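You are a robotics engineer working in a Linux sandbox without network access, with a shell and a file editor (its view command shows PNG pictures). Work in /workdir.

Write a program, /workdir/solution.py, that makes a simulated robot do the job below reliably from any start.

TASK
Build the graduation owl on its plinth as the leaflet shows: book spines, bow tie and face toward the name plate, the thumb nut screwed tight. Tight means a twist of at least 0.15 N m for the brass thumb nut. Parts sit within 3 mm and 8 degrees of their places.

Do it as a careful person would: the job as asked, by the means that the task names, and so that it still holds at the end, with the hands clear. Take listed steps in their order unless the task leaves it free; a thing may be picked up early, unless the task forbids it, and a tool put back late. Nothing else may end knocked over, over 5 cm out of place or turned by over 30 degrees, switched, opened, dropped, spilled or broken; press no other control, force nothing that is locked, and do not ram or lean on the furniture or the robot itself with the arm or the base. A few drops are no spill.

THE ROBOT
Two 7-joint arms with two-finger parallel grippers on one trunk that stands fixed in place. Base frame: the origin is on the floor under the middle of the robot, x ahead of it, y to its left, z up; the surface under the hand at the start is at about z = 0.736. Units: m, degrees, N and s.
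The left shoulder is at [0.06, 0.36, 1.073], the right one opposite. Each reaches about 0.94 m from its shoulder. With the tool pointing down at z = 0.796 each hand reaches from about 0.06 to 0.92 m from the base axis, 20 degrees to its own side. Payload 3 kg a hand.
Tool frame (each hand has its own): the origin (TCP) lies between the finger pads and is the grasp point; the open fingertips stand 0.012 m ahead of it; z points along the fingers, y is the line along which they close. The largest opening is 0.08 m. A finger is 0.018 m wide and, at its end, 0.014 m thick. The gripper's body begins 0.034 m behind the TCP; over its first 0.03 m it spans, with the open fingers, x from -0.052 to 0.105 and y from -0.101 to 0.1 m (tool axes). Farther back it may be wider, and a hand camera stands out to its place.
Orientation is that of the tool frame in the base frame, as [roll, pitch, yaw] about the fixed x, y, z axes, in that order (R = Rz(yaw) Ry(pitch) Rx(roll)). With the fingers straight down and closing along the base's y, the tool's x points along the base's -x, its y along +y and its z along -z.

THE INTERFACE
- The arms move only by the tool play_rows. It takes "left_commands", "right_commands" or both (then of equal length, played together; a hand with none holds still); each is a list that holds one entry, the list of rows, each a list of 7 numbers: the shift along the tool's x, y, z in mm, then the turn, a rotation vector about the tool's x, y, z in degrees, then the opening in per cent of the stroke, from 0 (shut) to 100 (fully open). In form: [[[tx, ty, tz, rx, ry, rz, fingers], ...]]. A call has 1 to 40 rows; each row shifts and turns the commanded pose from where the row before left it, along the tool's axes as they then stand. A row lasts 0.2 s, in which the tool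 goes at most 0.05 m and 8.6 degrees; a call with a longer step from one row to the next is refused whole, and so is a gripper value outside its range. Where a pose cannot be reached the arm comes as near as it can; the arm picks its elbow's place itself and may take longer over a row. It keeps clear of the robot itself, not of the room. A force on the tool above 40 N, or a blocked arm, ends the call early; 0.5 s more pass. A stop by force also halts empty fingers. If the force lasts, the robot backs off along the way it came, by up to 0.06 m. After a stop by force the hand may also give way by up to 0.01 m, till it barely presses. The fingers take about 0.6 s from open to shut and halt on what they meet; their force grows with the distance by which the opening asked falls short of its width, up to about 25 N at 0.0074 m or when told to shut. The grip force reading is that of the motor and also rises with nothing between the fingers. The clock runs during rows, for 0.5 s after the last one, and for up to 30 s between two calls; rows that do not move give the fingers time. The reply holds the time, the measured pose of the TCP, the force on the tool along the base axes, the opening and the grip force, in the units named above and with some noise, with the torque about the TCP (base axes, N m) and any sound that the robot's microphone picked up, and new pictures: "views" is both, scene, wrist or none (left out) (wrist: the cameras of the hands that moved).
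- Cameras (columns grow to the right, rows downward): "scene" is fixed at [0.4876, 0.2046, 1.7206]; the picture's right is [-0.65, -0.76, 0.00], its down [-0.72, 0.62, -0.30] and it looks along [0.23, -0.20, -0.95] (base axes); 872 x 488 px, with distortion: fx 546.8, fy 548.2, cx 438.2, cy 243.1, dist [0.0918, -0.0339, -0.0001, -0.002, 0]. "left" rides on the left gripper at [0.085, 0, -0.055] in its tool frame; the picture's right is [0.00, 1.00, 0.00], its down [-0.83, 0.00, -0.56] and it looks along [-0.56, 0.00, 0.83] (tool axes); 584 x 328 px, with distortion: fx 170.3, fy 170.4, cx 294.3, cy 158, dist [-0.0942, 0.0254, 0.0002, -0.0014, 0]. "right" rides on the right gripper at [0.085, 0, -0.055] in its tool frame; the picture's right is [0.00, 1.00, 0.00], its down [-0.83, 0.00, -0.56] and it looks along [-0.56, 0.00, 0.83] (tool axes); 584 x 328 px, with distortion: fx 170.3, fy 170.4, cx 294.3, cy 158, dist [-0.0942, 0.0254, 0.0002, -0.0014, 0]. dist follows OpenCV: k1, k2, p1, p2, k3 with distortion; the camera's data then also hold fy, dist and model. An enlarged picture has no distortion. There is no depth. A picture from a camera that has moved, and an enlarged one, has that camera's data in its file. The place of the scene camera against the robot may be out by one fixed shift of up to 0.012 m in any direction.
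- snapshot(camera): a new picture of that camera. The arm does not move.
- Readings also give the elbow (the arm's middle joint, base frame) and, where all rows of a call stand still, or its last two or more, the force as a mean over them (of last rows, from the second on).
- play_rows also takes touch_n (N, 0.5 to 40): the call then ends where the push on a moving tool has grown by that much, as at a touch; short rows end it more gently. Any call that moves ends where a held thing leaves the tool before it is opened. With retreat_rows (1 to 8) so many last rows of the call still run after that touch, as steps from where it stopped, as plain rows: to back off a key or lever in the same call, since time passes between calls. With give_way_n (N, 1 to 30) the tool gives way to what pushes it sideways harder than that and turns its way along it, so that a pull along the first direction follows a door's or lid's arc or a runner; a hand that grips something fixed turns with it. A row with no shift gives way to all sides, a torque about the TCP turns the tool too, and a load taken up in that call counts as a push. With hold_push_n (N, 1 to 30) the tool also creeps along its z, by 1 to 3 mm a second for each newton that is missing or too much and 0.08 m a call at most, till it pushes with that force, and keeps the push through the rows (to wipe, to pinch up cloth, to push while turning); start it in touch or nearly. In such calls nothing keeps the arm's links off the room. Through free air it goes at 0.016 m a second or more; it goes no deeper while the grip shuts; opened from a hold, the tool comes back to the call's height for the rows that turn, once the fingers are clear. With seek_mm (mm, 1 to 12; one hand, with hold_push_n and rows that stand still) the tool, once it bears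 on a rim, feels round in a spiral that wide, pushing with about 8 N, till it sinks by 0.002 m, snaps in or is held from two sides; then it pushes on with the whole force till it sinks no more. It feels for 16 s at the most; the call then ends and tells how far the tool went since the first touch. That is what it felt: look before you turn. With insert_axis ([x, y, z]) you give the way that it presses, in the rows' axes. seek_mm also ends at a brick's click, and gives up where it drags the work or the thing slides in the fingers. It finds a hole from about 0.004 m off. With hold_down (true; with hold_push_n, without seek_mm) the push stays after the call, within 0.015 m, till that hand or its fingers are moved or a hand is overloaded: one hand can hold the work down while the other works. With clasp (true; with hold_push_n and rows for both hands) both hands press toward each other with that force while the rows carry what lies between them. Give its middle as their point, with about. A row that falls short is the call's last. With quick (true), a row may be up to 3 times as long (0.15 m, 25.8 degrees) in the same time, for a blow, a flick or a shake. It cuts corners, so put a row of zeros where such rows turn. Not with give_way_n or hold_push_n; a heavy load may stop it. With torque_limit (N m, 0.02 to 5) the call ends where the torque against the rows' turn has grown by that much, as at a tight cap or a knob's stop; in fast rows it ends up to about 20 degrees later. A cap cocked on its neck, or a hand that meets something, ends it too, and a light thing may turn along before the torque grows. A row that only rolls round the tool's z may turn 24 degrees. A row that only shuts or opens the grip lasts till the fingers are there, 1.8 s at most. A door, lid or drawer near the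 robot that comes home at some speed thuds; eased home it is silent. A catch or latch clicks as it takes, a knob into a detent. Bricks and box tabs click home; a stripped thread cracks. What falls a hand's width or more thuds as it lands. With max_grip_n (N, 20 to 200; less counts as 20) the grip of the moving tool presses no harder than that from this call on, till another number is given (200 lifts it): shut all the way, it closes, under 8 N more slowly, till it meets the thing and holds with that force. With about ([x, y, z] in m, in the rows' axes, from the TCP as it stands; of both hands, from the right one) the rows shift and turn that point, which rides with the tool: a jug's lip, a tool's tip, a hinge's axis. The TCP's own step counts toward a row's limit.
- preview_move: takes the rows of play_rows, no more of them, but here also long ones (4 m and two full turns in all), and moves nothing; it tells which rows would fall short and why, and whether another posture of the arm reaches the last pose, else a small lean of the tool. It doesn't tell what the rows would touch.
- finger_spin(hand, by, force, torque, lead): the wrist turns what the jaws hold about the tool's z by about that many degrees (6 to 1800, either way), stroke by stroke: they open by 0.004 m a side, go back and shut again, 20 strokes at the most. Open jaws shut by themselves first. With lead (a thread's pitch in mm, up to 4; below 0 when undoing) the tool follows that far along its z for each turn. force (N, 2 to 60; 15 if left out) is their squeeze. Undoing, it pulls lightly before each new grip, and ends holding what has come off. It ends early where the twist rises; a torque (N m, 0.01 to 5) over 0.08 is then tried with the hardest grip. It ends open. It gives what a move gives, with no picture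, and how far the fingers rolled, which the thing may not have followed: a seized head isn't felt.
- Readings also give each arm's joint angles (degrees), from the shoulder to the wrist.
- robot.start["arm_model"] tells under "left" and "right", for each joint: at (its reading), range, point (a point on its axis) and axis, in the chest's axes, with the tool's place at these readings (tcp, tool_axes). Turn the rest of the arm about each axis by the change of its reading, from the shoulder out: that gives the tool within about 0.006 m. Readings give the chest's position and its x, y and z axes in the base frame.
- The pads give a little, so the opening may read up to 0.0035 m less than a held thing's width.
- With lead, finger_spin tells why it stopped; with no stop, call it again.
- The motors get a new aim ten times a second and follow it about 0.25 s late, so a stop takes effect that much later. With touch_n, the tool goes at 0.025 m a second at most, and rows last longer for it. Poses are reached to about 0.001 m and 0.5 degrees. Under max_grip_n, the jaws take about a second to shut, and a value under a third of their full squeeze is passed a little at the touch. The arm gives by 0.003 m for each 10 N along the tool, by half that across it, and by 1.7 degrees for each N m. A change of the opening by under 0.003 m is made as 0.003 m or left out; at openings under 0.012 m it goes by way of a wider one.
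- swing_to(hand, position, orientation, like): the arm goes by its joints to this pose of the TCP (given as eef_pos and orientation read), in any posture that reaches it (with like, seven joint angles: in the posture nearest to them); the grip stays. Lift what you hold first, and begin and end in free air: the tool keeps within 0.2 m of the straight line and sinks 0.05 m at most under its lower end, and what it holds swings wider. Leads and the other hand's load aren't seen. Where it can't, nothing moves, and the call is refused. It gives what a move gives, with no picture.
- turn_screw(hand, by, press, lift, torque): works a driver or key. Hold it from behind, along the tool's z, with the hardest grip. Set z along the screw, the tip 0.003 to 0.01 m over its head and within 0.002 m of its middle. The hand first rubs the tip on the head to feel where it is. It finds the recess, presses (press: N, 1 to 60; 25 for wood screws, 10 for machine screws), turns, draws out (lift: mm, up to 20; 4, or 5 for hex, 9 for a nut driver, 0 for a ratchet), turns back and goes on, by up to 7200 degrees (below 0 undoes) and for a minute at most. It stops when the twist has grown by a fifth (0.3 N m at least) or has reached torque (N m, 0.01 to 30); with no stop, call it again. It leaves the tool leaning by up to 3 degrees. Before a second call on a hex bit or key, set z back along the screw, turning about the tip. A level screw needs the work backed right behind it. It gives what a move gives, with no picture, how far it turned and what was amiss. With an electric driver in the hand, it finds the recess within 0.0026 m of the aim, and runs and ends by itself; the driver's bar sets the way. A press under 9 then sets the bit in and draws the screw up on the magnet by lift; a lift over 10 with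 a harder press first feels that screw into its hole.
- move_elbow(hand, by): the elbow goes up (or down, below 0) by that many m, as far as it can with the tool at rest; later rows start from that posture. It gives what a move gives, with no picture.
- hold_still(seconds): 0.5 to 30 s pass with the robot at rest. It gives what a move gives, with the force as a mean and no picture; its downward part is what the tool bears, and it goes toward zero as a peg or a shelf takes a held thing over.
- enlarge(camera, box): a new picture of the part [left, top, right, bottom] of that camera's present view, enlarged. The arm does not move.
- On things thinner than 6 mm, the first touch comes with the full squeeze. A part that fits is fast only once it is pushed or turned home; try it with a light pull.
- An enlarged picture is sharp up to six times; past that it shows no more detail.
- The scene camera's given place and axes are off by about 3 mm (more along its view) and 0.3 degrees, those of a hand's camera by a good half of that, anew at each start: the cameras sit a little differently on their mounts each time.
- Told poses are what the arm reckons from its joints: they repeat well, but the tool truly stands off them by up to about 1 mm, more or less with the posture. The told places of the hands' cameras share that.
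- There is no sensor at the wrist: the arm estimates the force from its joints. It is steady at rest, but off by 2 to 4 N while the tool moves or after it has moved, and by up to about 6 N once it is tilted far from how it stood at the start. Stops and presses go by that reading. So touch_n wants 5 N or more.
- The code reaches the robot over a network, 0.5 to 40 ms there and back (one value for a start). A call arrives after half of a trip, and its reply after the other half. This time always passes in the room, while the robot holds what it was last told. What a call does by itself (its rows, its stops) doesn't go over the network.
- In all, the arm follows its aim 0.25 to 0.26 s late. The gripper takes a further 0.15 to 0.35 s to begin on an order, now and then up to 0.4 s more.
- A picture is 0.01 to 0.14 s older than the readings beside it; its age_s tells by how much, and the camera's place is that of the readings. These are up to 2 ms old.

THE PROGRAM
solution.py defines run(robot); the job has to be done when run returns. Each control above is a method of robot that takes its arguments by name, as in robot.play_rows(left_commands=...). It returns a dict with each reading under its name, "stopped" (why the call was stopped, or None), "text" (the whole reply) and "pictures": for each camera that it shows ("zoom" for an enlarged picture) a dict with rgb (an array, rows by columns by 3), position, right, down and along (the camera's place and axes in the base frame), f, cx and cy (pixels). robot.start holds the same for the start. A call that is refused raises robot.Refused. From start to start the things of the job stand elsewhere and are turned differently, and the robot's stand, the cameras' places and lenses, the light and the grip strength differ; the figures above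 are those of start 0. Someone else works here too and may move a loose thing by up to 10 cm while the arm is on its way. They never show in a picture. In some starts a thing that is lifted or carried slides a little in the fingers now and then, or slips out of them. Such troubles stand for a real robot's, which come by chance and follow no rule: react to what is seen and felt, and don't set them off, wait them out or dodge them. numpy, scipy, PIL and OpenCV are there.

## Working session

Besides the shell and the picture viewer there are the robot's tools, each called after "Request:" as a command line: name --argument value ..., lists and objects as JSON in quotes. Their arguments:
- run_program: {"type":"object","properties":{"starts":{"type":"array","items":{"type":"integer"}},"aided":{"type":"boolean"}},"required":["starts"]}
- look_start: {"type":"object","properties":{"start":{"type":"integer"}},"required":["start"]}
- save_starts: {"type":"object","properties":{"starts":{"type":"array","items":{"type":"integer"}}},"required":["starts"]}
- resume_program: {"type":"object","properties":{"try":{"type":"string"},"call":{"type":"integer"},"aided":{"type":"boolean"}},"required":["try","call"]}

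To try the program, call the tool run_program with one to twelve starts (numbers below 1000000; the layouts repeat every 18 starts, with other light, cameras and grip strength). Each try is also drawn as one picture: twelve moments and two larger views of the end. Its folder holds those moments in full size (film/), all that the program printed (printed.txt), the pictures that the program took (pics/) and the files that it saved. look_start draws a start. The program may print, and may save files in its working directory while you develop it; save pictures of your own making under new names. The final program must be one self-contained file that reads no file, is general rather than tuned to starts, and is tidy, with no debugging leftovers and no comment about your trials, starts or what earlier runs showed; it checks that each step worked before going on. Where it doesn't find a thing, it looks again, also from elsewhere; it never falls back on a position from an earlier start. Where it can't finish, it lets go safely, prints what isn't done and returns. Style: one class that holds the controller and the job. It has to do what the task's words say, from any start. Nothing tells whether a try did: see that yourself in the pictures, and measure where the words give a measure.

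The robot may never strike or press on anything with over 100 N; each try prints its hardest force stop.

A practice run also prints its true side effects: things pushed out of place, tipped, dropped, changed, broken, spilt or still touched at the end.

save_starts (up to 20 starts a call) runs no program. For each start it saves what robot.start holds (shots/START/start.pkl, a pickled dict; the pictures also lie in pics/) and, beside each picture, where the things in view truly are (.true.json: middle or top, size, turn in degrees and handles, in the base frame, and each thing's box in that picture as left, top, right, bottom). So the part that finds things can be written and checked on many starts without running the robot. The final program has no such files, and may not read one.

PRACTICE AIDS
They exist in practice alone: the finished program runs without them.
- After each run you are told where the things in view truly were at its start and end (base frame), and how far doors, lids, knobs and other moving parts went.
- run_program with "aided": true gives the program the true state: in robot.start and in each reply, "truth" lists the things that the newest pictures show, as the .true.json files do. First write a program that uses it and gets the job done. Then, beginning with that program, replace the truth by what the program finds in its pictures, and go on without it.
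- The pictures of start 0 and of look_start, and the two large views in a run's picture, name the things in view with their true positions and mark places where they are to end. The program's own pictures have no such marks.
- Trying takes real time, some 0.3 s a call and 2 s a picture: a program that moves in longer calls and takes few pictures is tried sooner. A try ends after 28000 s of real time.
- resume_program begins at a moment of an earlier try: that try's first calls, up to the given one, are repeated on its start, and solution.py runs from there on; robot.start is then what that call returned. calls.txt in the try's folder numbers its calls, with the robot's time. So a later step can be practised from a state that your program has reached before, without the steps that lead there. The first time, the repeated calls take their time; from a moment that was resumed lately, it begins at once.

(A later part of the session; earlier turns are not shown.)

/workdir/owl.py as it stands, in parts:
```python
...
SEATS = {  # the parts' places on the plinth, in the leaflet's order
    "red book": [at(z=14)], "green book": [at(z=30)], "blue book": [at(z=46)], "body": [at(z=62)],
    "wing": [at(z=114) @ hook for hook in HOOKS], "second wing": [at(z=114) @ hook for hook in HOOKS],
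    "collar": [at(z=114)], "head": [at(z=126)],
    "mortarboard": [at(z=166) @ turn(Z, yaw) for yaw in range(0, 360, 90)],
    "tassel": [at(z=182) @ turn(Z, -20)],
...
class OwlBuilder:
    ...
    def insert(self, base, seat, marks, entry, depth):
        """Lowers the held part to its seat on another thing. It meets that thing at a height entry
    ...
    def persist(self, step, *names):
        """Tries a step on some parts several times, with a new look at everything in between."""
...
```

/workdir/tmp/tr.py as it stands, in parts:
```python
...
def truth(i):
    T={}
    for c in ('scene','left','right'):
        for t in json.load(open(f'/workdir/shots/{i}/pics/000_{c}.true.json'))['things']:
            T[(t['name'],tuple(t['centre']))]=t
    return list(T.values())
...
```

```bash
cd /workdir && sed -n 421,821p src/f_job.py
```

```text
        eyes = (tools @ self.arms[hand].mount)[:, :3, 3] - spot.mean(0)
        costs = (self.effort(hand, tools) + 20 * norm(eyes, axis=1)
                 + [15 * self.hidden(hand, option, spot, name) for option in tools])
        for _ in range(2):
            best = np.argmin(costs + sum(12 * np.maximum(0.7 - norm(unit(eyes) - ray, axis=1), 0) for ray in rays))
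            rays.append(unit(eyes[best]))
            self.travel(hand, tools[best])
            for mark in marks:
                views.append(self.zoom(hand, placed(self.known[name], mark)))
                views[-1].screens.append((SHAPES[self.held.name], self.known[self.held.name]))
        self.measure(name, views, (3, 3, 2, 0.2, 0.2, 4))
        self.check_grasp()
        return views

    # ------------------------------------------------------------ planning

    def elbow_room(self, hand, tool, width, cloud):
        """What it costs to have the hand at a pose among other things, and how wide it may open there."""
        for cost, extra, margin in ((0, 14, 7), (2, 11, 4), (5, 8, 1.5)):
            if rise_needed(self.arm_at(hand, tool, width + extra), cloud, self.table.z - margin * MM, margin * MM) <= 0:
                return cost, width + extra
        return np.inf, width + extra

    def fall(self, hand, tool, width, cloud):
        """How far above a pose the hand has to stop and let go."""
        return max(0, rise_needed([(PALM, tool)], cloud, self.table.z, 3 * MM), *(
            rise_needed(self.arm_at(hand, tool, opening), cloud, self.table.z, MM) for opening in (width, width + 12)))

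    def contortion(self, hand, tool):
        """What it costs an arm to come down to a tool pose from its first posture; 0 if no joint nears its end."""
        model, over, best = self.arms[hand].model, at(z=100) @ tool, np.inf
        for way in swings(self.chest @ kinematics(model, np.array(model["at"]))[0], over):
            miss, spare, _ = rehearse(model, model["at"], inv(self.chest) @ [*way[::2], blend(over, tool, 0.5), tool])
            best = min(best, max(0, miss[-3:].max() / MM - 2) + max(0, 4 - spare[-3:, 3:].min()))
            if not best:
                break
        return best

    def free_spots(self, name, count):
        """Well spread places on the bare table with room for a thing."""
        own = widen(relief([(SHAPES[name], self.known[name])]), 8 * MM) > 0
        taken = relief(self.things(name)) > 0
        room = ndimage.distance_transform_edt((self.table.bare | own & (not self.held)) & ~taken) * CELL
        merit = np.minimum(room, 0.09) - 0.25 * abs(GRID[..., 0] - 0.66) - 0.08 * abs(GRID[..., 1])
        merit[room < SHAPES[name].radius + 6 * MM] = -np.inf
        merit -= norm(GRID - np.clip(GRID, np.min(self.sites, 0), np.max(self.sites, 0)), axis=-1)
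        spots = []
        while len(spots) < count and np.isfinite(merit.max()):
            spots.append(GRID[np.unravel_index(merit.argmax(), merit.shape)])
            merit[norm(GRID - spots[-1], axis=-1) < 0.08] = -np.inf
        return spots

    def stops(self, name):
        """Places where a part may be put down to be gripped anew, and what each costs."""
        if "wing" in name:
            prices = [9, 3, 2, 5, 5]
            hooks = [self.known["stand"] @ at(0, -30, 58) @ hook for hook in HOOKS if "stand" in self.known]
        else:
            prices, hooks = [0] + [3] * (8 if self.known[name][2, 2] < 0.9 else 0), []
        places = [(hook, 1) for hook in hooks] + [
            (place, price) for spot in self.free_spots(name, 5) for rest, price in zip(RESTS[name], prices)
            for place in turned_about(name, spot, self.table.z, [rest])[::2]]
        return [place for place, _ in places], [price for _, price in places]

    def rate(self, grips, places):
        """For each place of a thing, each hand and each grip: the arm's effort there and on its way up."""
        places, poses = np.reshape(places, (-1, 4, 4)), np.array([grip.pose for grip in grips])
        lowest = np.transpose([(placed(grip.pose, hand_shape(min(80, round(grip.width + 8))).corners)
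                                @ places[:, 2, :3].T).min(0) + places[:, 2, 3] for grip in grips])
        place, grip = np.nonzero(lowest > self.table.z)
        tools, costs = places[place] @ poses[grip], np.full((len(places), 2, len(grips)), np.inf)
        lifted = tools.copy()
        lifted[:, 2, 3] = self.table.z + (POST + 40) * MM
        for side, hand in enumerate(HANDS):
            costs[place, side, grip] = np.maximum(self.effort(hand, tools), self.effort(hand, lifted))
        return costs.reshape(len(places), 2 * len(grips))

    def plan(self, name, goals):
        """The cheapest way to bring a thing to one of some poses: its cost and its first move."""
        held, cloud = self.held, self.cloud(name)
        grips = GRIPS[name] + ([Record(pose=inv(held.pose), width=held.width, cost=0)] if held else [])
        options = [(hand, grip) for hand in HANDS for grip in grips]
        gripping = np.array([grip.cost for _, grip in options], float)
        places, checked = [self.known[name], *goals], set()
        costs = self.rate(grips, places)
        if held:
            costs[0] = [0 if hand == held.hand and grip is grips[-1] else np.inf for hand, grip in options]
            gripping[len(grips) - 1::len(grips)] = np.inf
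            checked.add((0, costs[0].argmin()))
        ends, direct = 1 + len(goals), True
        while True:
            cost, route = cheapest_route(costs[0] + (0 if held else gripping), costs[ends:], costs[1:ends], gripping)
            if direct and cost > 9:
                stops, prices = self.stops(name)
                costs = np.vstack([costs, self.rate(grips, stops) + np.reshape(prices, (-1, 1)) / 2])
                places, direct = places + stops, False
                continue
            if not np.isfinite(cost):
                return Record(cost=cost)
            visits = [0] + [ends + stop for _, stop in route[:-1]] + [1 + route[-1][1]]
            fresh = {(place, option) for k, (option, _) in enumerate(route) for place in visits[k:k + 2]} - checked
            if not fresh:
                hand, grip = options[route[0][0]]
                return Record(cost=cost, hand=hand, grip=grip, goal=places[visits[1]], last=len(route) == 1)
            for place, option in fresh:
                costs[place, option] += self.hindrance(name, places[place], *options[option], cloud, 0 < place < ends)
            checked |= fresh

    def hindrance(self, name, place, hand, grip, cloud, final):
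        """What the things around and the ends of the joints add to the cost of a grip on a thing at a place."""
        tool, jaws = place @ grip.pose, hand_shape(min(80, round(grip.width + 8)))
        if rise_needed([(jaws, tool)], placed(place, SHAPES[name].skin), 0, 0.5 * MM) > 0:
            return np.inf
        if final and name == "nut" and tool[2, 2] > -0.997:
            return np.inf
        cost = (self.fall(hand, tool, grip.width, cloud) / FALLS.get(name, 3) / MM if final
                else self.elbow_room(hand, tool, grip.width, cloud)[0])
        if cost < 50:
            cost += 20 * max(0, self.screened(hand, at(z=20) @ tool, name, at(z=20) @ place) - 0.1 - 0.3 * final * ("wing" not in name))
            cost += self.contortion(hand, tool)
        return cost

    # ------------------------------------------------------------ handling

    def approach(self, name, hand, grip):
        """Looks at a thing and puts the open fingers round it, unless it is too far from where it was taken to be."""
        planned, views = self.known[name], []
        self.arms[hand].jaws = min(80, self.elbow_room(hand, planned @ grip.pose, grip.width, self.cloud(name))[1])
        self.travel(hand, at(z=100) @ planned @ grip.pose)
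        self.check_surroundings(hand, planned[:3, 3])
        slack = (4, 4, 2, 4, 4, 10) if "wing" in name or planned[2, 2] < 0.999 else (4, 4, 2, 0.5, 0.5, 10)
        views.append(self.close_up(hand, name))
        self.measure(name, views, slack, (-10, 0, 10))
        if not near(self.known[name], planned, 7 * MM, 15):
            return False
        self.travel(hand, at(z=45) @ self.known[name] @ grip.pose)
        views.append(self.close_up(hand, name))
        self.measure(name, views, slack, (-6, 0, 6))
        if "book" in name and abs(self.known[name][2, 3] - self.table.z) < 5 * MM:
            self.shift_table(self.known[name][2, 3] - self.table.z)
        self.note(name, settle(name, self.known[name], self.table.z))
        self.reach(hand, [at(z=height) @ self.known[name] @ grip.pose for height in (30, 0)], touch_n=TOUCH)
        return True

    def pick(self, name, hand, grip):
        """Grips a thing and lifts it."""
        if not self.approach(name, hand, grip):
            return
        pose = self.known[name]
        self.set_jaws(hand, 0)
        if abs(self.opening(hand) + 1 - grip.width) > 5:
            raise RuntimeError(f"the fingers did not close on the {name} as they should")
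        prior = inv(self.tool(hand)) @ pose
        self.held = Record(name=name, hand=hand, width=grip.width, prior=prior, pose=prior, quality=SURE)
        self.handled.add(name)
        self.table.bare |= widen(relief([(SHAPES[name], pose)], self.table.z + 5 * MM), 5 * MM) > 0
        self.reach(hand, [at(z=20) @ pose @ grip.pose], pace=8)
        self.check_grasp()

    def lower(self, goal, height, touch=TOUCH):
        """Brings the held thing gently to a height in millimetres over a pose, or till it touches.
        Gives the height that it got to."""
        self.follow(self.held.hand, [at(z=height) @ goal @ inv(self.held.pose)], touch_n=touch)
        return (self.known[self.held.name][2, 3] - goal[2, 3]) / MM

    def hover(self, goal, height):
        """Holds the thing in the hand exactly over a pose."""
        self.travel(self.held.hand, at(z=height + 6) @ goal @ inv(self.held.pose))
        for _ in range(4):
            steady = self.check_grasp()
            self.reach(self.held.hand, [at(z=height) @ goal @ inv(self.held.pose)], pace=5)
            if steady:
                return
        raise RuntimeError(f"the {self.held.name} keeps sliding in the hand")

    def release(self):
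        """Opens the fingers and lifts the hand off the thing."""
        held, self.held = self.held, None
        self.set_jaws(held.hand, held.width + 11)
        self.reach(held.hand, [at(z=45) @ self.tool(held.hand)], pace=15)

    def put_down(self, goal):
        """Sets the held thing on the table."""
        name = self.held.name
        self.hover(goal, 8)
        if self.lower(goal, 0) > 4:
            raise RuntimeError(f"something is in the way of the {name}")
        self.release()
        self.note(name, goal)

    def insert(self, base, seat, marks, entry, depth):
        """Lowers the held part to its seat on another thing. It meets that thing at a height entry
        over the seat, and has found its way in once it is lower by depth; both in millimetres."""
        held = self.held
        for _ in range(4):
            self.sight(at(z=entry + 5) @ self.known[base] @ seat, base, marks)
            goal = self.known[base] @ seat
            self.hover(goal, entry + 4)
            stop = self.fall(held.hand, goal @ inv(held.pose), held.width, self.cloud(held.name)) / MM
            inside = max(entry - depth, stop)
            if self.lower(goal, inside) < inside + 2 and self.check_grasp():
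                self.lower(goal, stop)
                self.release()
                self.known[held.name] = goal
                return
            self.reach(held.hand, [at(z=entry + 12) @ goal @ inv(held.pose)], pace=10)
        raise RuntimeError(f"the {held.name} does not go onto the {base}")

    def screw_on(self, seat):
        """Sets the held nut on the end of the thread and screws it down."""
        self.sight(at(z=14) @ self.known["plinth"] @ seat, "plinth", POST_MARKS)
        goal = self.known["plinth"] @ seat
        self.hover(goal, 12)
        self.lower(goal, 6, 5)
        hand, self.held, self.known["nut"] = self.held.hand, None, goal
        self.tighten(hand)

    def tighten(self, hand):
        """Spins the nut between the fingers till it takes the twist asked for. A stop is borne out
        by a second one, or by the whole owl having turned along."""
        arm, stops = self.arms[hand], 0
        for angle in [900] * 2 + [360] * 6:
            self.reading = self.robot.finger_spin(hand=hand, by=angle, force=15, torque=TWIST, lead=PITCH)
            arm.aim, arm.jaws = self.tool(hand), self.opening(hand)
            stops += "rose to the torque" in self.reading["text"]
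            if self.follow_owl(hand) > 12 or stops > 1:
                break
        else:
            raise RuntimeError("the nut does not get tight")
        self.tight = True
        self.nip_up(hand)
        self.reach(hand, [at(z=45) @ self.tool(hand)], pace=15)
        self.follow_owl(hand)

    def nip_up(self, hand):
        """Turns the nut a little further while pressing the plinth to the table, so that it bears more twist."""
        self.follow(hand, [self.tool(hand) @ turn(Z, -20)])
        self.set_jaws(hand, 0)
        self.follow(hand, [at(z=-1.5) @ self.tool(hand), at(z=-1.5) @ self.tool(hand) @ turn(Z, 24)])
        self.set_jaws(hand, 38)

    def follow_owl(self, hand):
        """Measures by how many degrees the owl under a hand has turned about its post."""
        before, views = self.known["plinth"], [self.overview(hand, sharp=False)]
        guesses = [before @ turn(Z, yaw) for yaw in range(0, 360, 5)]
        guess = max(guesses, key=lambda pose: agreement(self.owl, pose, views, cells=50)[0])
        self.note("plinth", fit(self.owl, guess, views, (1, 1, 0.1, 0.1, 0.1, 5))[0])
        self.known["nut"] = self.known["plinth"] @ OWL["nut"]
        return gap(before, self.known["plinth"])[1]

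    def mount(self, goal):
        """Puts the held part in its place on the owl and checks it there."""
        name, hand, seat = self.held.name, self.held.hand, inv(self.known["plinth"]) @ goal
        if "wing" in name:
            self.insert("body", inv(OWL["body"]) @ seat, SLOT_MARKS, 14, 8)
        elif name == "nut":
            self.screw_on(seat)
        else:
            self.insert("plinth", seat, POST_MARKS, POST - seat[2, 3] / MM, 27)
        self.measure(name, [self.close_up(hand, name)], (1, 1, 3, 3, 3, 5))
        if not self.accept(name):
            raise RuntimeError(f"the {name} does not sit in its place")

    def accept(self, name):
        """Counts a part as mounted if it was last seen in its place."""
        middle = shift(*SHAPES[name].middle * ("wing" in name))
        place = inv(self.known["plinth"]) @ self.known[name] @ middle
        for seat in SEATS[name]:
            if near(place, seat @ middle, 3.5 * MM, PLAY.get(name, 7)) and (self.tight or name != "nut"):
                self.built[name] = seat
                self.note("plinth", self.known["plinth"])
                self.owl = joined([(SHAPES["plinth"], np.eye(4))] + [(SHAPES[part], self.built[part]) for part in self.built])
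                return True
        return False

    def set_aside(self):
        """Lays the held thing on a free spot as it hangs in the hand."""
        name, hand, pose = self.held.name, self.held.hand, self.known[self.held.name]
        drop = self.table.z - placed(pose, SHAPES[name].corners)[:, 2].min()
        goals = [shift(*(spot - pose[:2, 3]), drop) @ pose for spot in self.free_spots(name, 8)]
        costs = [self.effort(hand, tool) + self.elbow_room(hand, tool, self.held.width, self.cloud(name))[0]
                 for tool in (at(z=5) @ goal @ inv(self.held.pose) for goal in goals)]
        goal = goals[int(np.argmin(costs))]
        self.travel(hand, at(z=40) @ goal @ inv(self.held.pose))
        self.lower(goal, 0, 6)
        self.release()
        self.forget(name)

    def recover(self):
        """Gets the hands clear after a failed step."""
        for hand in HANDS:
            if not self.held and not self.arms[hand].jaws:
                self.set_jaws(hand, self.opening(hand) + 10)
            if self.tool(hand)[2, 3] < HIGH - 0.06:
                self.follow(hand, [at(z=50) @ self.tool(hand)], pace=15)
        if self.held and self.held.quality < FAINT:
            self.set_aside()

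    # ------------------------------------------------------------ the steps

    def add(self, name):
        """Brings a part to its place, by way of other places if it has to be gripped anew."""
        for _ in range(12):
            if name not in self.known:
                raise RuntimeError(f"the {name} is not to be seen")
            if not self.held and self.accept(name):
                return
            move = self.plan(name, [self.known["plinth"] @ seat for seat in self.seats[name]])
            if not np.isfinite(move.cost):
                raise RuntimeError(f"no grip takes the {name} to its place")
            if not self.held and name == "nut" and near(self.known[name], move.goal, 12 * MM, 180):
                if self.approach(name, move.hand, move.grip):
                    self.tighten(move.hand)
            elif not self.held:
                self.pick(name, move.hand, move.grip)
            elif move.last:
                return self.mount(move.goal)
            elif placed(move.goal, SHAPES[name].corners)[:, 2].min() < self.table.z + MM:
                self.put_down(move.goal)
            else:
                self.insert("stand", inv(self.known["stand"]) @ move.goal, HOOK_MARKS, 14, 8)
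        raise RuntimeError(f"the {name} could not be gripped well")

    def bring_in_reach(self, *names):
        """Turns or moves the plinth by its post if the places of some parts are hard to reach."""
        here, cloud = self.known["plinth"], self.cloud("plinth")
        spots = [here[:2, 3] - (back, 0) for back in (0, 0.02, 0.04)] + self.free_spots("plinth", 4)
        places = [here] + [place for spot in spots for place in turned_about("plinth", spot, self.table.z, [np.eye(4)])
                           if rise_needed([(SHAPES["plinth"], place)], cloud, 0, 8 * MM) <= 0]
        costs = np.array([10 + 30 * gap(place, here)[0] + gap(place, here)[1] / 60
                          + 4 * (rise_needed([(SHAPES["plinth"], place)], cloud, 0, 30 * MM) > 0) for place in places])
        costs[0] = 0
        for name in set(names) & set(self.known):
            grips = seating_grips(name)
            ends = self.rate(grips, np.array(places) @ OWL[name]) + [grip.cost for grip in grips] * 2
            costs += np.minimum((ends + np.minimum(self.rate(grips, self.known[name]), 4)).min(1), 100)
        for best in np.argsort(costs)[:6]:
            if not best:
                return
            for _ in range(6):
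                move = self.plan("plinth", [places[best]])
                if not np.isfinite(move.cost):
                    break
                if not self.held:
                    self.pick("plinth", move.hand, move.grip)
                    continue
                self.put_down(move.goal)
                if move.last:
                    return

    def pair_wings(self, *wings):
        """Settles which wing goes to which side, and first."""
        if not all(wing in self.known for wing in wings):
            raise RuntimeError("a wing is not to be seen")
        costs = np.minimum([[self.plan(wing, [self.known["plinth"] @ seat]).cost for seat in SEATS[wing]]
                            for wing in wings], 100)
        sides = (0, 1) if np.trace(costs) <= np.trace(costs[::-1]) else (1, 0)
        order = np.argsort(costs[(0, 1), sides])
        self.known.update(zip(wings, [self.known[wings[k]] for k in order]))
        self.seats.update(zip(wings, [[SEATS["wing"][sides[k]]] for k in order]))

    def persist(self, step, *names):
        """Tries a step on some parts several times, with a new look at everything in between."""
        self.suspects.clear()
        for attempt in range(7):
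            try:
                if attempt:
                    self.recover()
                    self.survey(*names)
                return step(*names)
            except self.troubles as trouble:
                print(f"Trouble: {trouble}.")
        raise RuntimeError("a step failed too often")

    def withdraw(self):
        """Lays down what is still in a hand and takes both hands away."""
        with suppress(*self.troubles):
            self.recover()
            if self.held:
                self.set_aside()
        for hand in HANDS:
            with suppress(*self.troubles):
                self.park(hand)

    def build(self):
        parts = list(SEATS)
        with suppress(*self.troubles):
            self.persist(self.survey, *parts)
            for stage in (parts[:4], parts[4:]):
                self.persist(self.bring_in_reach, *stage)
                if "wing" in stage:
                    self.persist(self.pair_wings, *stage[:2])
                for name in stage:
                    self.persist(self.add, name)
        self.withdraw()
        missing = [name for name in parts if name not in self.built]
        print(f"Not done: {', '.join(missing)}." if missing else "The owl is built and its nut is tight.")


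def run(robot):
    OwlBuilder(robot).build()
```

```bash
cd /workdir && cat dev.py tmp/devsol.py tmp/ed.py tmp/case.py tmp/lg.sh tmp/k.sh build.sh; ls tmp runs | head -120
```

```text
"""Development wrapper: logs, compares with truth, saves overlays."""
import sys,os,time,pickle,traceback
sys.path[:0]=['/workdir','/workdir/tmp']
import owl
from owl import *
from data import NAMES,draw,dif
np.set_printoptions(precision=1,suppress=True,linewidth=200)
class Spy:
    def __init__(s,robot,log): s.r=robot;s.start=robot.start;s.Refused=robot.Refused;s.truth={};s.log=log;s.n=0;s.t=0;s.note(robot.start)
    def note(s,r):
        T={}
        for t in r.get('truth') or []:
            if t['name'] in NAMES: T.setdefault(NAMES[t['name']],[]).append(t)
        s.truth.update(T); s.t=r.get('t',s.t)
    def __getattr__(s,name):
        def f(**k):
            r=getattr(s.r,name)(**k);s.n+=1;s.note(r)
            extra=[l[:230] for l in r['text'].split('\n') if l and not l.startswith(('left_','right_','chest','t:','stops so far')) and 'joints allow' not in l]
            if name not in('snapshot','enlarge') and (extra or r['stopped']): s.log('!!',name,extra or r['stopped'],r.get(k.get('hand','')+'_joint angles',''))
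            return r
        return f
def fmt(p):
    if not isinstance(p,np.ndarray) or p.shape!=(4,4):
        if isinstance(p,Record) and hasattr(p,'width'):
            g=p.pose;return f"grip(z{g[:3,2]} x{g[:3,0]} at{g[:3,3]*1000})"
        if isinstance(p,Record) and hasattr(p,'cost'): return ' '.join(f'{k}={fmt(v)}' for k,v in vars(p).items())
        if isinstance(p,(float,np.floating)): return f'{p:.2f}'
        if isinstance(p,(list,Record)): return '..'
        return str(p)
    return f"({p[0,3]*1e3:.1f},{p[1,3]*1e3:.1f},{p[2,3]*1e3:.1f} y{np.degrees(np.arctan2(p[1,0],p[0,0])):.1f} t{np.degrees(np.arccos(np.clip(p[2,2],-1,1))):.1f})"
class Dev(OwlBuilder):
    depth=0
    def __init__(s,robot):
        s.f=open('log.txt','w');s.t0=time.time();s.k=0;s.cases=[];s.store={};os.makedirs('ov',exist_ok=True)
        super().__init__(Spy(robot,s.log))
    def log(s,*a): print(f'{s.robot.n:4d} {s.robot.t:4.0f}'+' '*s.depth,*a,file=s.f,flush=True)
    def err(s,name):
        T=s.robot.truth.get(name.replace('second ',''))
        if not T or name not in s.known or name=='leaflet': return ''
        p=s.known[name];m=placed(p,SHAPES[name].middle[None])[0];t=min(T,key=lambda t:norm(t['centre']-m));sym=SYMMETRY.get(name,360)
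        e=(m-t['centre'])*1000
        return f"err[{e[0]:.1f} {e[1]:.1f} {e[2]:.1f} y{(np.degrees(np.arctan2(p[1,0],p[0,0]))-t['yaw']+sym/2)%sym-sym/2:.0f} T{t['tilt']}]"
    def case(s,kind,name,views,guess):
        if not views or name not in s.known: return ''
        s.k+=1
        for v in views:
            if id(v) not in s.store: s.store[id(v)]=(v,dict(vars(v),rgb=cv2.imencode('.png',np.uint8(np.clip(v.rgb*160,0,255)))[1],maps={},screens=[([q.corners for q in f.solids],p) for f,p in v.screens]))
        s.cases.append(dict(k=s.k,kind=kind,name=name,views=[id(v) for v in views],guess=guess,known=dict(s.known),built=dict(s.built),truth=dict(s.robot.truth),held=s.held and dict(vars(s.held)),tools={h:s.tool(h) for h in HANDS},z=s.table.z))
        ims=[draw(v,[(SHAPES[name],s.known[name])],s.things(name)) for v in views[-4:]]
        from mont import mont
        mont(ims,f'ov/{s.k:03d}.jpg',min(2,len(ims)))
        q=grade(SHAPES[name],s.known[name],views,s.things(name),[.05]*6,.001)[0]
        for v in views: v.maps={}
        return f'#{s.k} q{q:.2f}'
    def measure(s,name,views,*a,**k):
        g=s.known[name]
        try: return super().measure(name,views,*a,**k)
        finally: s.log('measure',name,s.case('measure',name,views,g),fmt(s.known[name]),'moved',dif(s.known[name],g),s.err(name))
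    def close_up(s,hand,name,*a):
        v=super().close_up(hand,name,*a);s.recent=getattr(s,'recent',[])[-3:]+[v];return v
    def check_grasp(s,*a,**k):
        h=s.held;b=h.pose;g=h.prior;r='FAIL'
        try: r=super().check_grasp(*a,**k);return r
        finally: s.log('grasp',r,s.case('grasp',h.name,s.recent[-1:],g),'moved',dif(h.pose,b),fmt(s.known[h.name]),s.err(h.name),f'op{s.opening(h.hand):.1f}')
    def examine(s,name,*a):
        g=s.known[name];s.recent=[];q=super().examine(name,*a);s.log('examine',name,s.case('examine',name,s.recent,g),fmt(s.known.get(name)),s.err(name));return q
    def identify(s,views):
        t=time.time();r=super().identify(views);s.log('identify',f'{time.time()-t:.0f}s z{s.table.z:.4f} wall{s.wall:.2f}','doubt',r,'missing',[n for n in SHAPES if n not in s.known],s.case('survey','plinth',views,None))
        s.log('  ',' '.join(n[:4]+s.err(n)[3:] for n in s.known));return r
    def calibrate(s,hand):
        super().calibrate(hand);s.log('calibrate',hand,s.arms[hand].offset*1000)
    def follow(s,hand,path,*a,**k):
        r=super().follow(hand,path,*a,**k)
        if not r: s.log('follow FAILED',hand,fmt(s.tool(hand)),'aim',fmt(path[-1]) if len(path) else '',s.reading[hand+'_joint angles'],s.reading[hand+'_ft_force'])
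        return r
    def save(s):
        pickle.dump(dict(cases=s.cases,views={k:v[1] for k,v in s.store.items()}),open('cases.pkl','wb'))
        s.log('END real',round(time.time()-s.t0),'built',len(s.built))
def traced(name,before=False):
    def f(s,*a,**k):
        t=time.time()
        if before: s.log(name.upper(),*map(fmt,a))
        s.depth+=1
        try: r=getattr(OwlBuilder,name)(s,*a,**k)
        except Exception as e:
            if not hasattr(e,'seen'): e.seen=1;s.log('RAISED',repr(e),[f'{x.name}:{x.lineno}' for x in traceback.extract_tb(e.__traceback__) if 'owl.py' in x.filename])
            raise
        finally: s.depth-=1
        if not before: s.log(name,*map(fmt,a[name=='lower':][:1]),'->',fmt(r),f'{time.time()-t:.0f}s')
        return r
    if hasattr(OwlBuilder,name): setattr(Dev,name,f)
for n in('plan','lower','follow_owl'): traced(n)
owl.OwlBuilder.quiet=0
for n in('add','survey','put_down','mount','recover','tighten','set_aside','bring_in_reach','unwind','inspect'): traced(n,True)
KEEP=('owl','handled','sites','tight','arms','chest','known','built','held','table','wall','clutter','seats')
def persist(s,step,*names):
    pickle.dump({k:getattr(s,k) for k in KEEP},open(f'state{s.robot.n}.pkl','wb'));return OwlBuilder.persist(s,step,*names)
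Dev.persist=persist
def run(robot,job='build',state=None):
    if state: robot.start.setdefault('arm_model',{})
    d=Dev(robot)
    if state: vars(d).update(pickle.load(open(state,'rb')))
    try: getattr(d,job)() if isinstance(job,str) else job(d)
    finally: d.save()
import sys; sys.path.insert(0,'/workdir')
from dev import run
import os
os.chdir('/workdir/src')
def sub(f,a,b):
    s=open(f).read(); assert a in s,(f,a); open(f,'w').write(s.replace(a,b))
def between(f,a,b,new):
    s=open(f).read(); i=s.index(a); j=s.index(b,i+1) if b else len(s); open(f,'w').write(s[:i]+new+s[j:])
def build(): os.system('sh /workdir/build.sh')
from data import *
import glob
def load(run):
    d=glob.glob(f'/workdir/runs/{run}*')[0]
    D=pickle.load(open(d+'/cases.pkl','rb'));D['by']={c['k']:c for c in D['cases']};return D
def views(D,c):
    out=[]
    for i in c['views']:
        v=dict(D['views'][i]);v['rgb']=cv2.imdecode(v['rgb'],1).astype(np.float32)/160;v['maps']={}
        v['screens']=[(shape(*[solid('any',q*1000,0) for q in f]),p) for f,p in v['screens']]
        out.append(Record(**v))
    return out
def others(c,*but): return [(SHAPES[n],p) for n,p in c['known'].items() if n!=c['name'] and n not in but]
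def builder(c,left=.33):
    st=pickle.load(open('/workdir/shots/0/start.pkl','rb'))
    b=OwlBuilder(Record(start=st,Refused=KeyError));b.reading=dict(st);b.known=dict(c['known']);b.built=dict(c['built']);b.held=c['held'] and Record(**c['held'])
    for h in HANDS:
        a=b.arms[h];a.picture=st['pictures'][h];cam=np.eye(4);cam[:3]=np.transpose([a.picture[k] for k in ("right","down","along","position")]);a.mount=inv(b.tool(h))@cam
        b.reading[h+'_eef_pos']=c['tools'][h][:3,3];b.reading[h+'_orientation']=Rotation.from_matrix(c['tools'][h][:3,:3]).as_euler('xyz',degrees=True);a.aim=b.tool(h)
    if b.held: b.reading[b.held.hand+'_opening']=b.held.width/1000;b.arms[b.held.hand].jaws=0
    b.table=Record(z=c['z'],left=left,bare=(GRID[...,0]>.52)&(GRID[...,0]<.95)&(abs(GRID[...,1])<.33))
    b.sites=[p[:2,3] for n,p in b.known.items() if n!='leaflet'];b.wall=max(.55,max(p[1] for p in b.sites)+.25);b.handled=set(b.built)
    b.owl=joined([(SHAPES['plinth'],np.eye(4))]+[(SHAPES[n],p) for n,p in b.built.items()])
    return b
def states(run): return sorted(glob.glob(f'/workdir/runs/{run}/state*.pkl'),key=lambda f:int(f.split('state')[-1][:-4]))
def restored(run,k,cls=OwlBuilder):
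    st=pickle.load(open('/workdir/shots/0/start.pkl','rb'));b=cls(Record(start=st,Refused=KeyError));b.reading=dict(st)
    vars(b).update(pickle.load(open(states(run)[k],'rb')))
    if not b.sites: b.sites=[p[:2,3] for n,p in b.known.items() if n!='leaflet']
    return b
cat /workdir/runs/$1*/log.txt | sed 's/goal=([^)]*)//; s/  */ /g; s/\[ /[/g; s/ \]/]/g; s/; the commanded pose[^]]*//; s/(the readings[^)]*)//' | cut -c1-${2:-220}
# lines around each trouble
sh /workdir/tmp/lg.sh $1 400 | sed 's/grip=grip//; s/hand=//; s/out of reach, approached as far as the arm can: //; s/RuntimeError//' | grep -v "move_elbow\| leaf \|RECOVER\|SURVEY" | grep -B${2:-3} "RAISED" | cut -c1-${3:-200}
cd /workdir && cat src/[a-z]_*.py > owl.py
runs:
002_start2
003_start2
004_start9
005_start9
006_start9
007_start9
009_start0
009_start1
009_start2
009_start3
009_start4
009_start5
010_start11
011_start9
012_start11
013_start11
014_start11
014_start9
015_start11
015_start9
016_start9
017_start9
018_start9
019_start0
019_start10
019_start11
019_start3
019_start4
019_start6

tmp:
__pycache__
a.jpg
b.jpg
c.jpg
case.py
col.pkl
col.py
data.py
devsol.py
dims.py
e1.py
e2.py
e20.py
e21.py
e22.py
e3.py
e4.py
e5.py
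e6.py
e7.py
ed.py
exp_phys.py
f1.py
f2.py
f3.py
g1.py
g2.py
k.sh
lg.sh
m.jpg
m0.jpg
m1.jpg
m2.jpg
m3.jpg
maps.py
mont.py
off.npy
off.pkl
p1.py
r2.py
rect.py
short.sh
t1.py
t2.py
t3.py
t5.py
t6.py
t7.py
t8.py
top.txt
tr.py
v1.py
v2.py
```

View /workdir/start0/pics/000_scene.png

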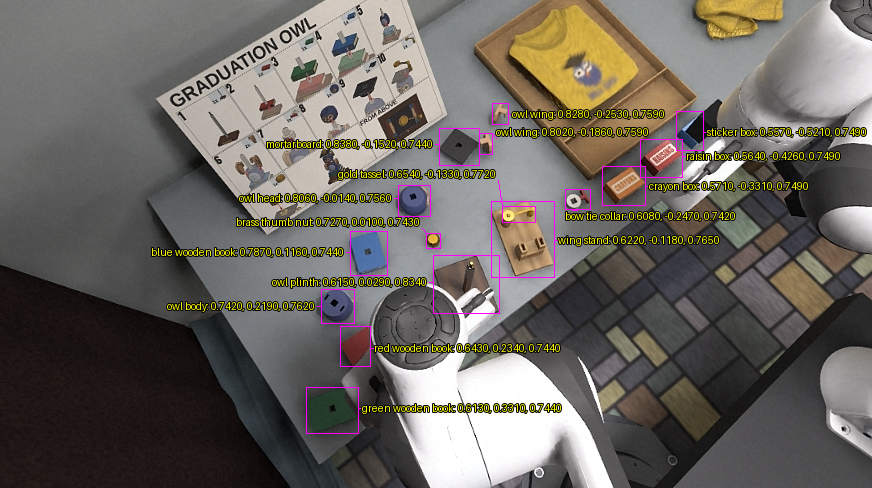

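```bash
cd /workdir && cat tmp/data.py tmp/tr.py tmp/t5.py tmp/t7.py tmp/maps.py; nproc; free -g
```

```text
import sys; sys.path[:0]=['/workdir','/workdir/tmp']
import pickle,time
from owl import *
from mont import mont
np.set_printoptions(precision=2,suppress=True,linewidth=170)
NAMES={'owl plinth':'plinth','red wooden book':'red book','green wooden book':'green book','blue wooden book':'blue book','owl body':'body','owl wing':'wing','bow tie collar':'collar','owl head':'head','mortarboard':'mortarboard','gold tassel':'tassel','brass thumb nut':'nut','wing stand':'stand','owl leaflet':'leaflet'}
def tpose(t):
    n=NAMES[t['name']]; m=SHAPES[n].middle
    if n=='leaflet': m=np.array([0,.0965,.1325])
    return n,shift(*t['centre'])@turn(Z,t['yaw'])@shift(*-m)
def survey(i):
    S=pickle.load(open(f'/workdir/runs/009_start{i}/survey.pkl','rb'))
    T=[tpose(t) for t in S['truth'].values() if t['name'] in NAMES and t['tilt']<3]
    return S,T
def close():
    L=[l for l in pickle.load(open('/workdir/runs/004_start9/log.pkl','rb')) if 'dist' not in l[2]]
    def F(n,x,y,yaw,z=0):
        m=SHAPES[n].middle; return shift(x,y,.731+z)@turn(Z,yaw)@shift(-m[0],-m[1],0)
    return {n:(F(n,*a),L[i:j]) for n,a,i,j in [('red book',(.554,.433,12),0,5),('body',(.666,.517,-21),5,10),('head',(.697,.432,-3),10,15),('wing',(.669,.356,24),15,20),('collar',(.616,.169,61),20,25),('nut',(.669,-.037,0),25,30),('tassel',(.669,.067,-96,.046),30,35),('mortarboard',(.763,.032,169),35,39),('plinth',(.73,.178,-36),41,51)]}
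def show(v): return np.clip(v.rgb[...,::-1]*165,0,255).astype(np.uint8).copy()
def draw(v,items,others=(),im=None,crop=False,s=1):
    im=show(v) if im is None else im
    if s!=1: im=cv2.resize(im,None,fx=s,fy=s,interpolation=cv2.INTER_CUBIC)
    for form,pose in items:
        p=visible_edges(form,pose,v,others,2000)[0]
        for u in (project(v,p)+.5)*s-.5: cv2.circle(im,tuple(np.round(u*16).astype(int)),6,(0,255,0),-1,cv2.LINE_AA,4)
    if crop:
        q=project(v,placed(pose,form.corners))*s;c=(q.min(0)+q.max(0))/2
        im=cv2.getRectSubPix(im,(crop,crop),tuple(np.round(c)+.5))
    return im
def dif(a,b):
    return np.r_[(a[:3,3]-b[:3,3])*1000,rotvec(a@inv(b))]
def calib(S):
    off={}
    for h in HANDS:
        out=[]
        for hh,tool,op,z in S['fingers']:
            if hh!=h: continue
            f=pad_shape(op*1000);v=make_view(z)
            best=max((fit(f,tool@at(0,dy,dz),[v],(3,3,3,.01,.01,.01),reach=3*MM) for dy in(-2,0,2) for dz in (-2,0,2)),key=lambda a:a[1])
            out.append(-(inv(tool)@best[0])[:3,3])
        off[h]=out[0]
    return off
def sviews(S):
    off=calib(S)
    return [make_view(panorama(full,tiles),tool[:3,:3]@off[h],[(shape(*hand_shape(round(op*1000)).solids[:5]),tool)]) for h,tool,op,full,tiles in S['views']]
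import json,pickle
def truth(i):
    T={}
    for c in ('scene','left','right'):
        for t in json.load(open(f'/workdir/shots/{i}/pics/000_{c}.true.json'))['things']:
            T[(t['name'],tuple(t['centre']))]=t
    return list(T.values())
if __name__=='__main__':
  names=sorted({t['name'] for i in range(18) for t in truth(i)})
  for n in names:
    if 'box' in n: continue
    print(n)
    for i in range(18):
        for t in truth(i):
            if t['name']==n: print('  ',i,t['centre'],t['size'] if i==0 else '',t['yaw'],t['tilt'],t['foot_top_z'][0], [k for k in t if k not in('name','centre','size','yaw','tilt','foot_top_z','box')] or '')
from case import *
import time
from dev import fmt
for run in('015_start11','015_start9'):
    D=load(run);seen=set()
    for c in D['cases']:
        if c['kind']=='measure' and c['name'] in SEATS and not c['held'] and c['name'] not in seen:
            seen.add(c['name']);b=builder(c);b.wall=.6 if '11' in run else .77;b.sites=[p[:2,3] for p in b.known.values()]
            t=time.time();m=b.plan(c['name'],[b.known['plinth']@s for s in SEATS[c['name']]]);print(c['k'],c['name'],fmt(m)[:110],getattr(m,'last',''),round(time.time()-t,1))
from case import *
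from dev import fmt
for run,n in(('019_start6','blue book'),('019_start4','collar'),('019_start10','collar')):
    b=restored(run,-1);G=GRIPS[n];c=b.rate(G,b.known[n])[0];cloud=b.cloud(n)
    print(run,n,fmt(b.known[n]),'leaflet',fmt(b.known.get('leaflet')),len(b.clutter))
    for k in np.argsort(c)[:7]:
        if np.isfinite(c[k]):
            h=HANDS[k//len(G)];g=G[k%len(G)];tool=b.known[n]@g.pose
            hit={m:round(rise_needed(b.arm_at(h,tool,g.width+8),summit([(SHAPES[m],p)]),0,.0015)*1000) for m,p in b.known.items() if m!=n}
            print(' ',h,fmt(g),'%.1f'%c[k],{m:v for m,v in hit.items() if v>0},b.hindrance(n,b.known[n],h,g,cloud,False))
    e=b.rate(G,b.known['plinth']@OWL[n])[0];print('  goal',np.sort(e)[:5])
from case import *
ims=[]
for r in sys.argv[1:]:
    r,k=r.split(':');D=load(r);c=[c for c in D['cases'] if c['kind']=='survey'][int(k)];V=views(D,c)
    b=builder(c);b.table=t=map_table(V,c['z']);b.note_room([])
    P=np.dstack([GRID,np.full(GRID.shape[:2],c['z'])]);im=np.zeros(GRID.shape[:2]+(3,));w=np.zeros(GRID.shape[:2])+1e-9
    for v in V:
        s=sample(unscreened(v),project(v,P))/norm(P-v.position,axis=-1)**6;im+=sample(v.rgb,project(v,P))*s[...,None];w+=s
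    im=np.uint8(np.clip(im/w[...,None]*160,0,255))[...,::-1].copy()
    for m,col in((t.bulky,(0,0,255)),(t.bare,(0,255,0))): cv2.drawContours(im,cv2.findContours(np.uint8(m),cv2.RETR_LIST,1)[0],-1,col)
    for p in b.clutter[::5]: im[tuple(((p[:2]-GRID[0,0])/CELL).round().astype(int))]=(255,0,0) if p[2]<c['z']+.04 else (255,0,255)
    ims.append(cv2.resize(im[::-1,::-1],None,fx=1.3,fy=1.3))
mont(ims,'m.jpg',2)
2
               total        used        free      shared  buff/cache   available
Mem:               3           0           3           0           0           3
Swap:              0           0           0
```

```bash
cd /workdir/tmp && cat > t9.py <<'E'
from tr import *
from collections import Counter
for i in range(18):
    T=truth(i);T2=truth(i+18)
    c=Counter(t['name'] for t in T)
    print(i,len(T),len(T2),[ (t['name'][:9],t['centre'],t['size'],t['yaw']) for t in T if 'tray' in t['name']], [(t['centre'],t['tilt']) for t in T if t['name']=='owl wing'],[t['centre'] for t in T2 if 'plinth' in t['name']],[t['centre'] for t in T if 'plinth' in t['name']])
print([(t['name'],t['size']) for t in truth(0)])
E
python t9.py
```

```text
0 16 16 [] [([0.828, -0.253, 0.759], 0), ([0.802, -0.186, 0.759], 0)] [[0.622, 0.128, 0.832]] [[0.615, 0.029, 0.834]]
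1 15 14 [] [([0.845, -0.069, 0.76], 0), ([0.688, 0.209, 0.76], 0)] [[0.763, -0.004, 0.83]] [[0.763, -0.004, 0.835]]
2 16 14 [] [([0.634, -0.069, 0.764], 0), ([0.856, 0.266, 0.764], 0)] [[0.776, 0.243, 0.833]] [[0.776, 0.243, 0.839]]
3 16 15 [] [([0.558, -0.056, 0.75], 67), ([0.533, -0.157, 0.766], 0)] [[0.798, 0.076, 0.847]] [[0.798, 0.076, 0.841]]
4 15 15 [] [([0.572, 0.023, 0.762], 0), ([0.664, 0.111, 0.762], 0)] [[0.764, 0.04, 0.839]] [[0.764, 0.04, 0.837]]
5 15 15 [] [([0.561, -0.127, 0.759], 0), ([0.618, 0.339, 0.759], 0)] [[0.829, 0.19, 0.829]] [[0.829, 0.19, 0.834]]
6 16 16 [] [([0.762, -0.054, 0.765], 21), ([0.63, -0.102, 0.766], 0)] [[0.796, 0.116, 0.848]] [[0.796, 0.116, 0.841]]
7 16 16 [] [([0.678, 0.195, 0.762], 0), ([0.689, 0.147, 0.762], 0)] [[0.787, 0.098, 0.844]] [[0.787, 0.098, 0.837]]
8 16 16 [('gift tray', [0.804, -0.324, 0.76], [0.27, 0.36, 0.03], -93.0)] [([0.668, 0.085, 0.769], 0), ([0.746, -0.073, 0.769], 0)] [[0.779, 0.119, 0.841]] [[0.779, 0.119, 0.844]]
9 16 15 [] [([0.669, 0.356, 0.754], 0), ([0.774, 0.37, 0.754], 0)] [[0.8, 0.178, 0.843]] [[0.8, 0.178, 0.829]]
10 16 15 [] [([0.841, -0.025, 0.763], 0), ([0.748, 0.266, 0.763], 0)] [[0.585, 0.225, 0.834]] [[0.585, 0.225, 0.838]]
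11 16 15 [('gift tray', [0.813, -0.51, 0.762], [0.27, 0.36, 0.03], -92.0)] [([0.603, -0.245, 0.77], 0), ([0.759, 0.031, 0.77], 0)] [[0.643, -0.081, 0.833]] [[0.643, -0.081, 0.845]]
12 16 16 [('gift tray', [0.897, -0.226, 0.754], [0.27, 0.36, 0.03], -83.0)] [([0.607, 0.057, 0.762], 0), ([0.762, 0.01, 0.762], 0)] [[0.7, 0.294, 0.842]] [[0.7, 0.295, 0.837]]
13 16 16 [] [([0.861, -0.146, 0.759], 0), ([0.804, -0.069, 0.759], 0)] [[0.751, 0.084, 0.845]] [[0.751, 0.084, 0.834]]
14 14 16 [] [([0.805, -0.113, 0.772], 0), ([0.613, 0.304, 0.772], 0)] [[0.722, 0.257, 0.844]] [[0.722, 0.257, 0.847]]
15 16 14 [] [([0.601, -0.109, 0.771], 0), ([0.625, -0.23, 0.771], 0)] [[0.753, 0.027, 0.831]] [[0.753, 0.027, 0.846]]
16 16 16 [] [([0.89, -0.052, 0.77], 0), ([0.672, -0.282, 0.77], 0)] [[0.797, 0.07, 0.848]] [[0.786, -0.029, 0.845]]
17 16 16 [('gift tray', [0.804, -0.379, 0.764], [0.27, 0.36, 0.03], -89.0)] [([0.664, 0.027, 0.755], 67), ([0.839, -0.031, 0.772], 0)] [[0.757, 0.046, 0.839]] [[0.757, 0.045, 0.847]]
[('owl plinth', [0.11, 0.085, 0.197]), ('red wooden book', [0.084, 0.056, 0.016]), ('green wooden book', [0.076, 0.054, 0.016]), ('blue wooden book', [0.068, 0.052, 0.016]), ('owl body', [0.055, 0.055, 0.052]), ('owl wing', [0.021, 0.036, 0.047]), ('owl wing', [0.021, 0.036, 0.047]), ('bow tie collar', [0.028, 0.042, 0.012]), ('owl head', [0.056, 0.062, 0.04]), ('mortarboard', [0.056, 0.056, 0.016]), ('gold tassel', [0.063, 0.021, 0.032]), ('brass thumb nut', [0.025, 0.025, 0.015]), ('crayon box', [0.06, 0.04, 0.026]), ('wing stand', [0.075, 0.13, 0.058]), ('raisin box', [0.06, 0.04, 0.026]), ('sticker box', [0.06, 0.04, 0.026])]
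```

```bash
cd /workdir && cat > solution.py <<'E'
import sys; sys.path.insert(0,'/workdir')
import dev
from owl import *
def job(d):
    d.persist(d.survey,*SEATS)
    d.persist(lambda: None)
def run(robot): dev.run(robot,job)
E
```

```text
(no output)
```

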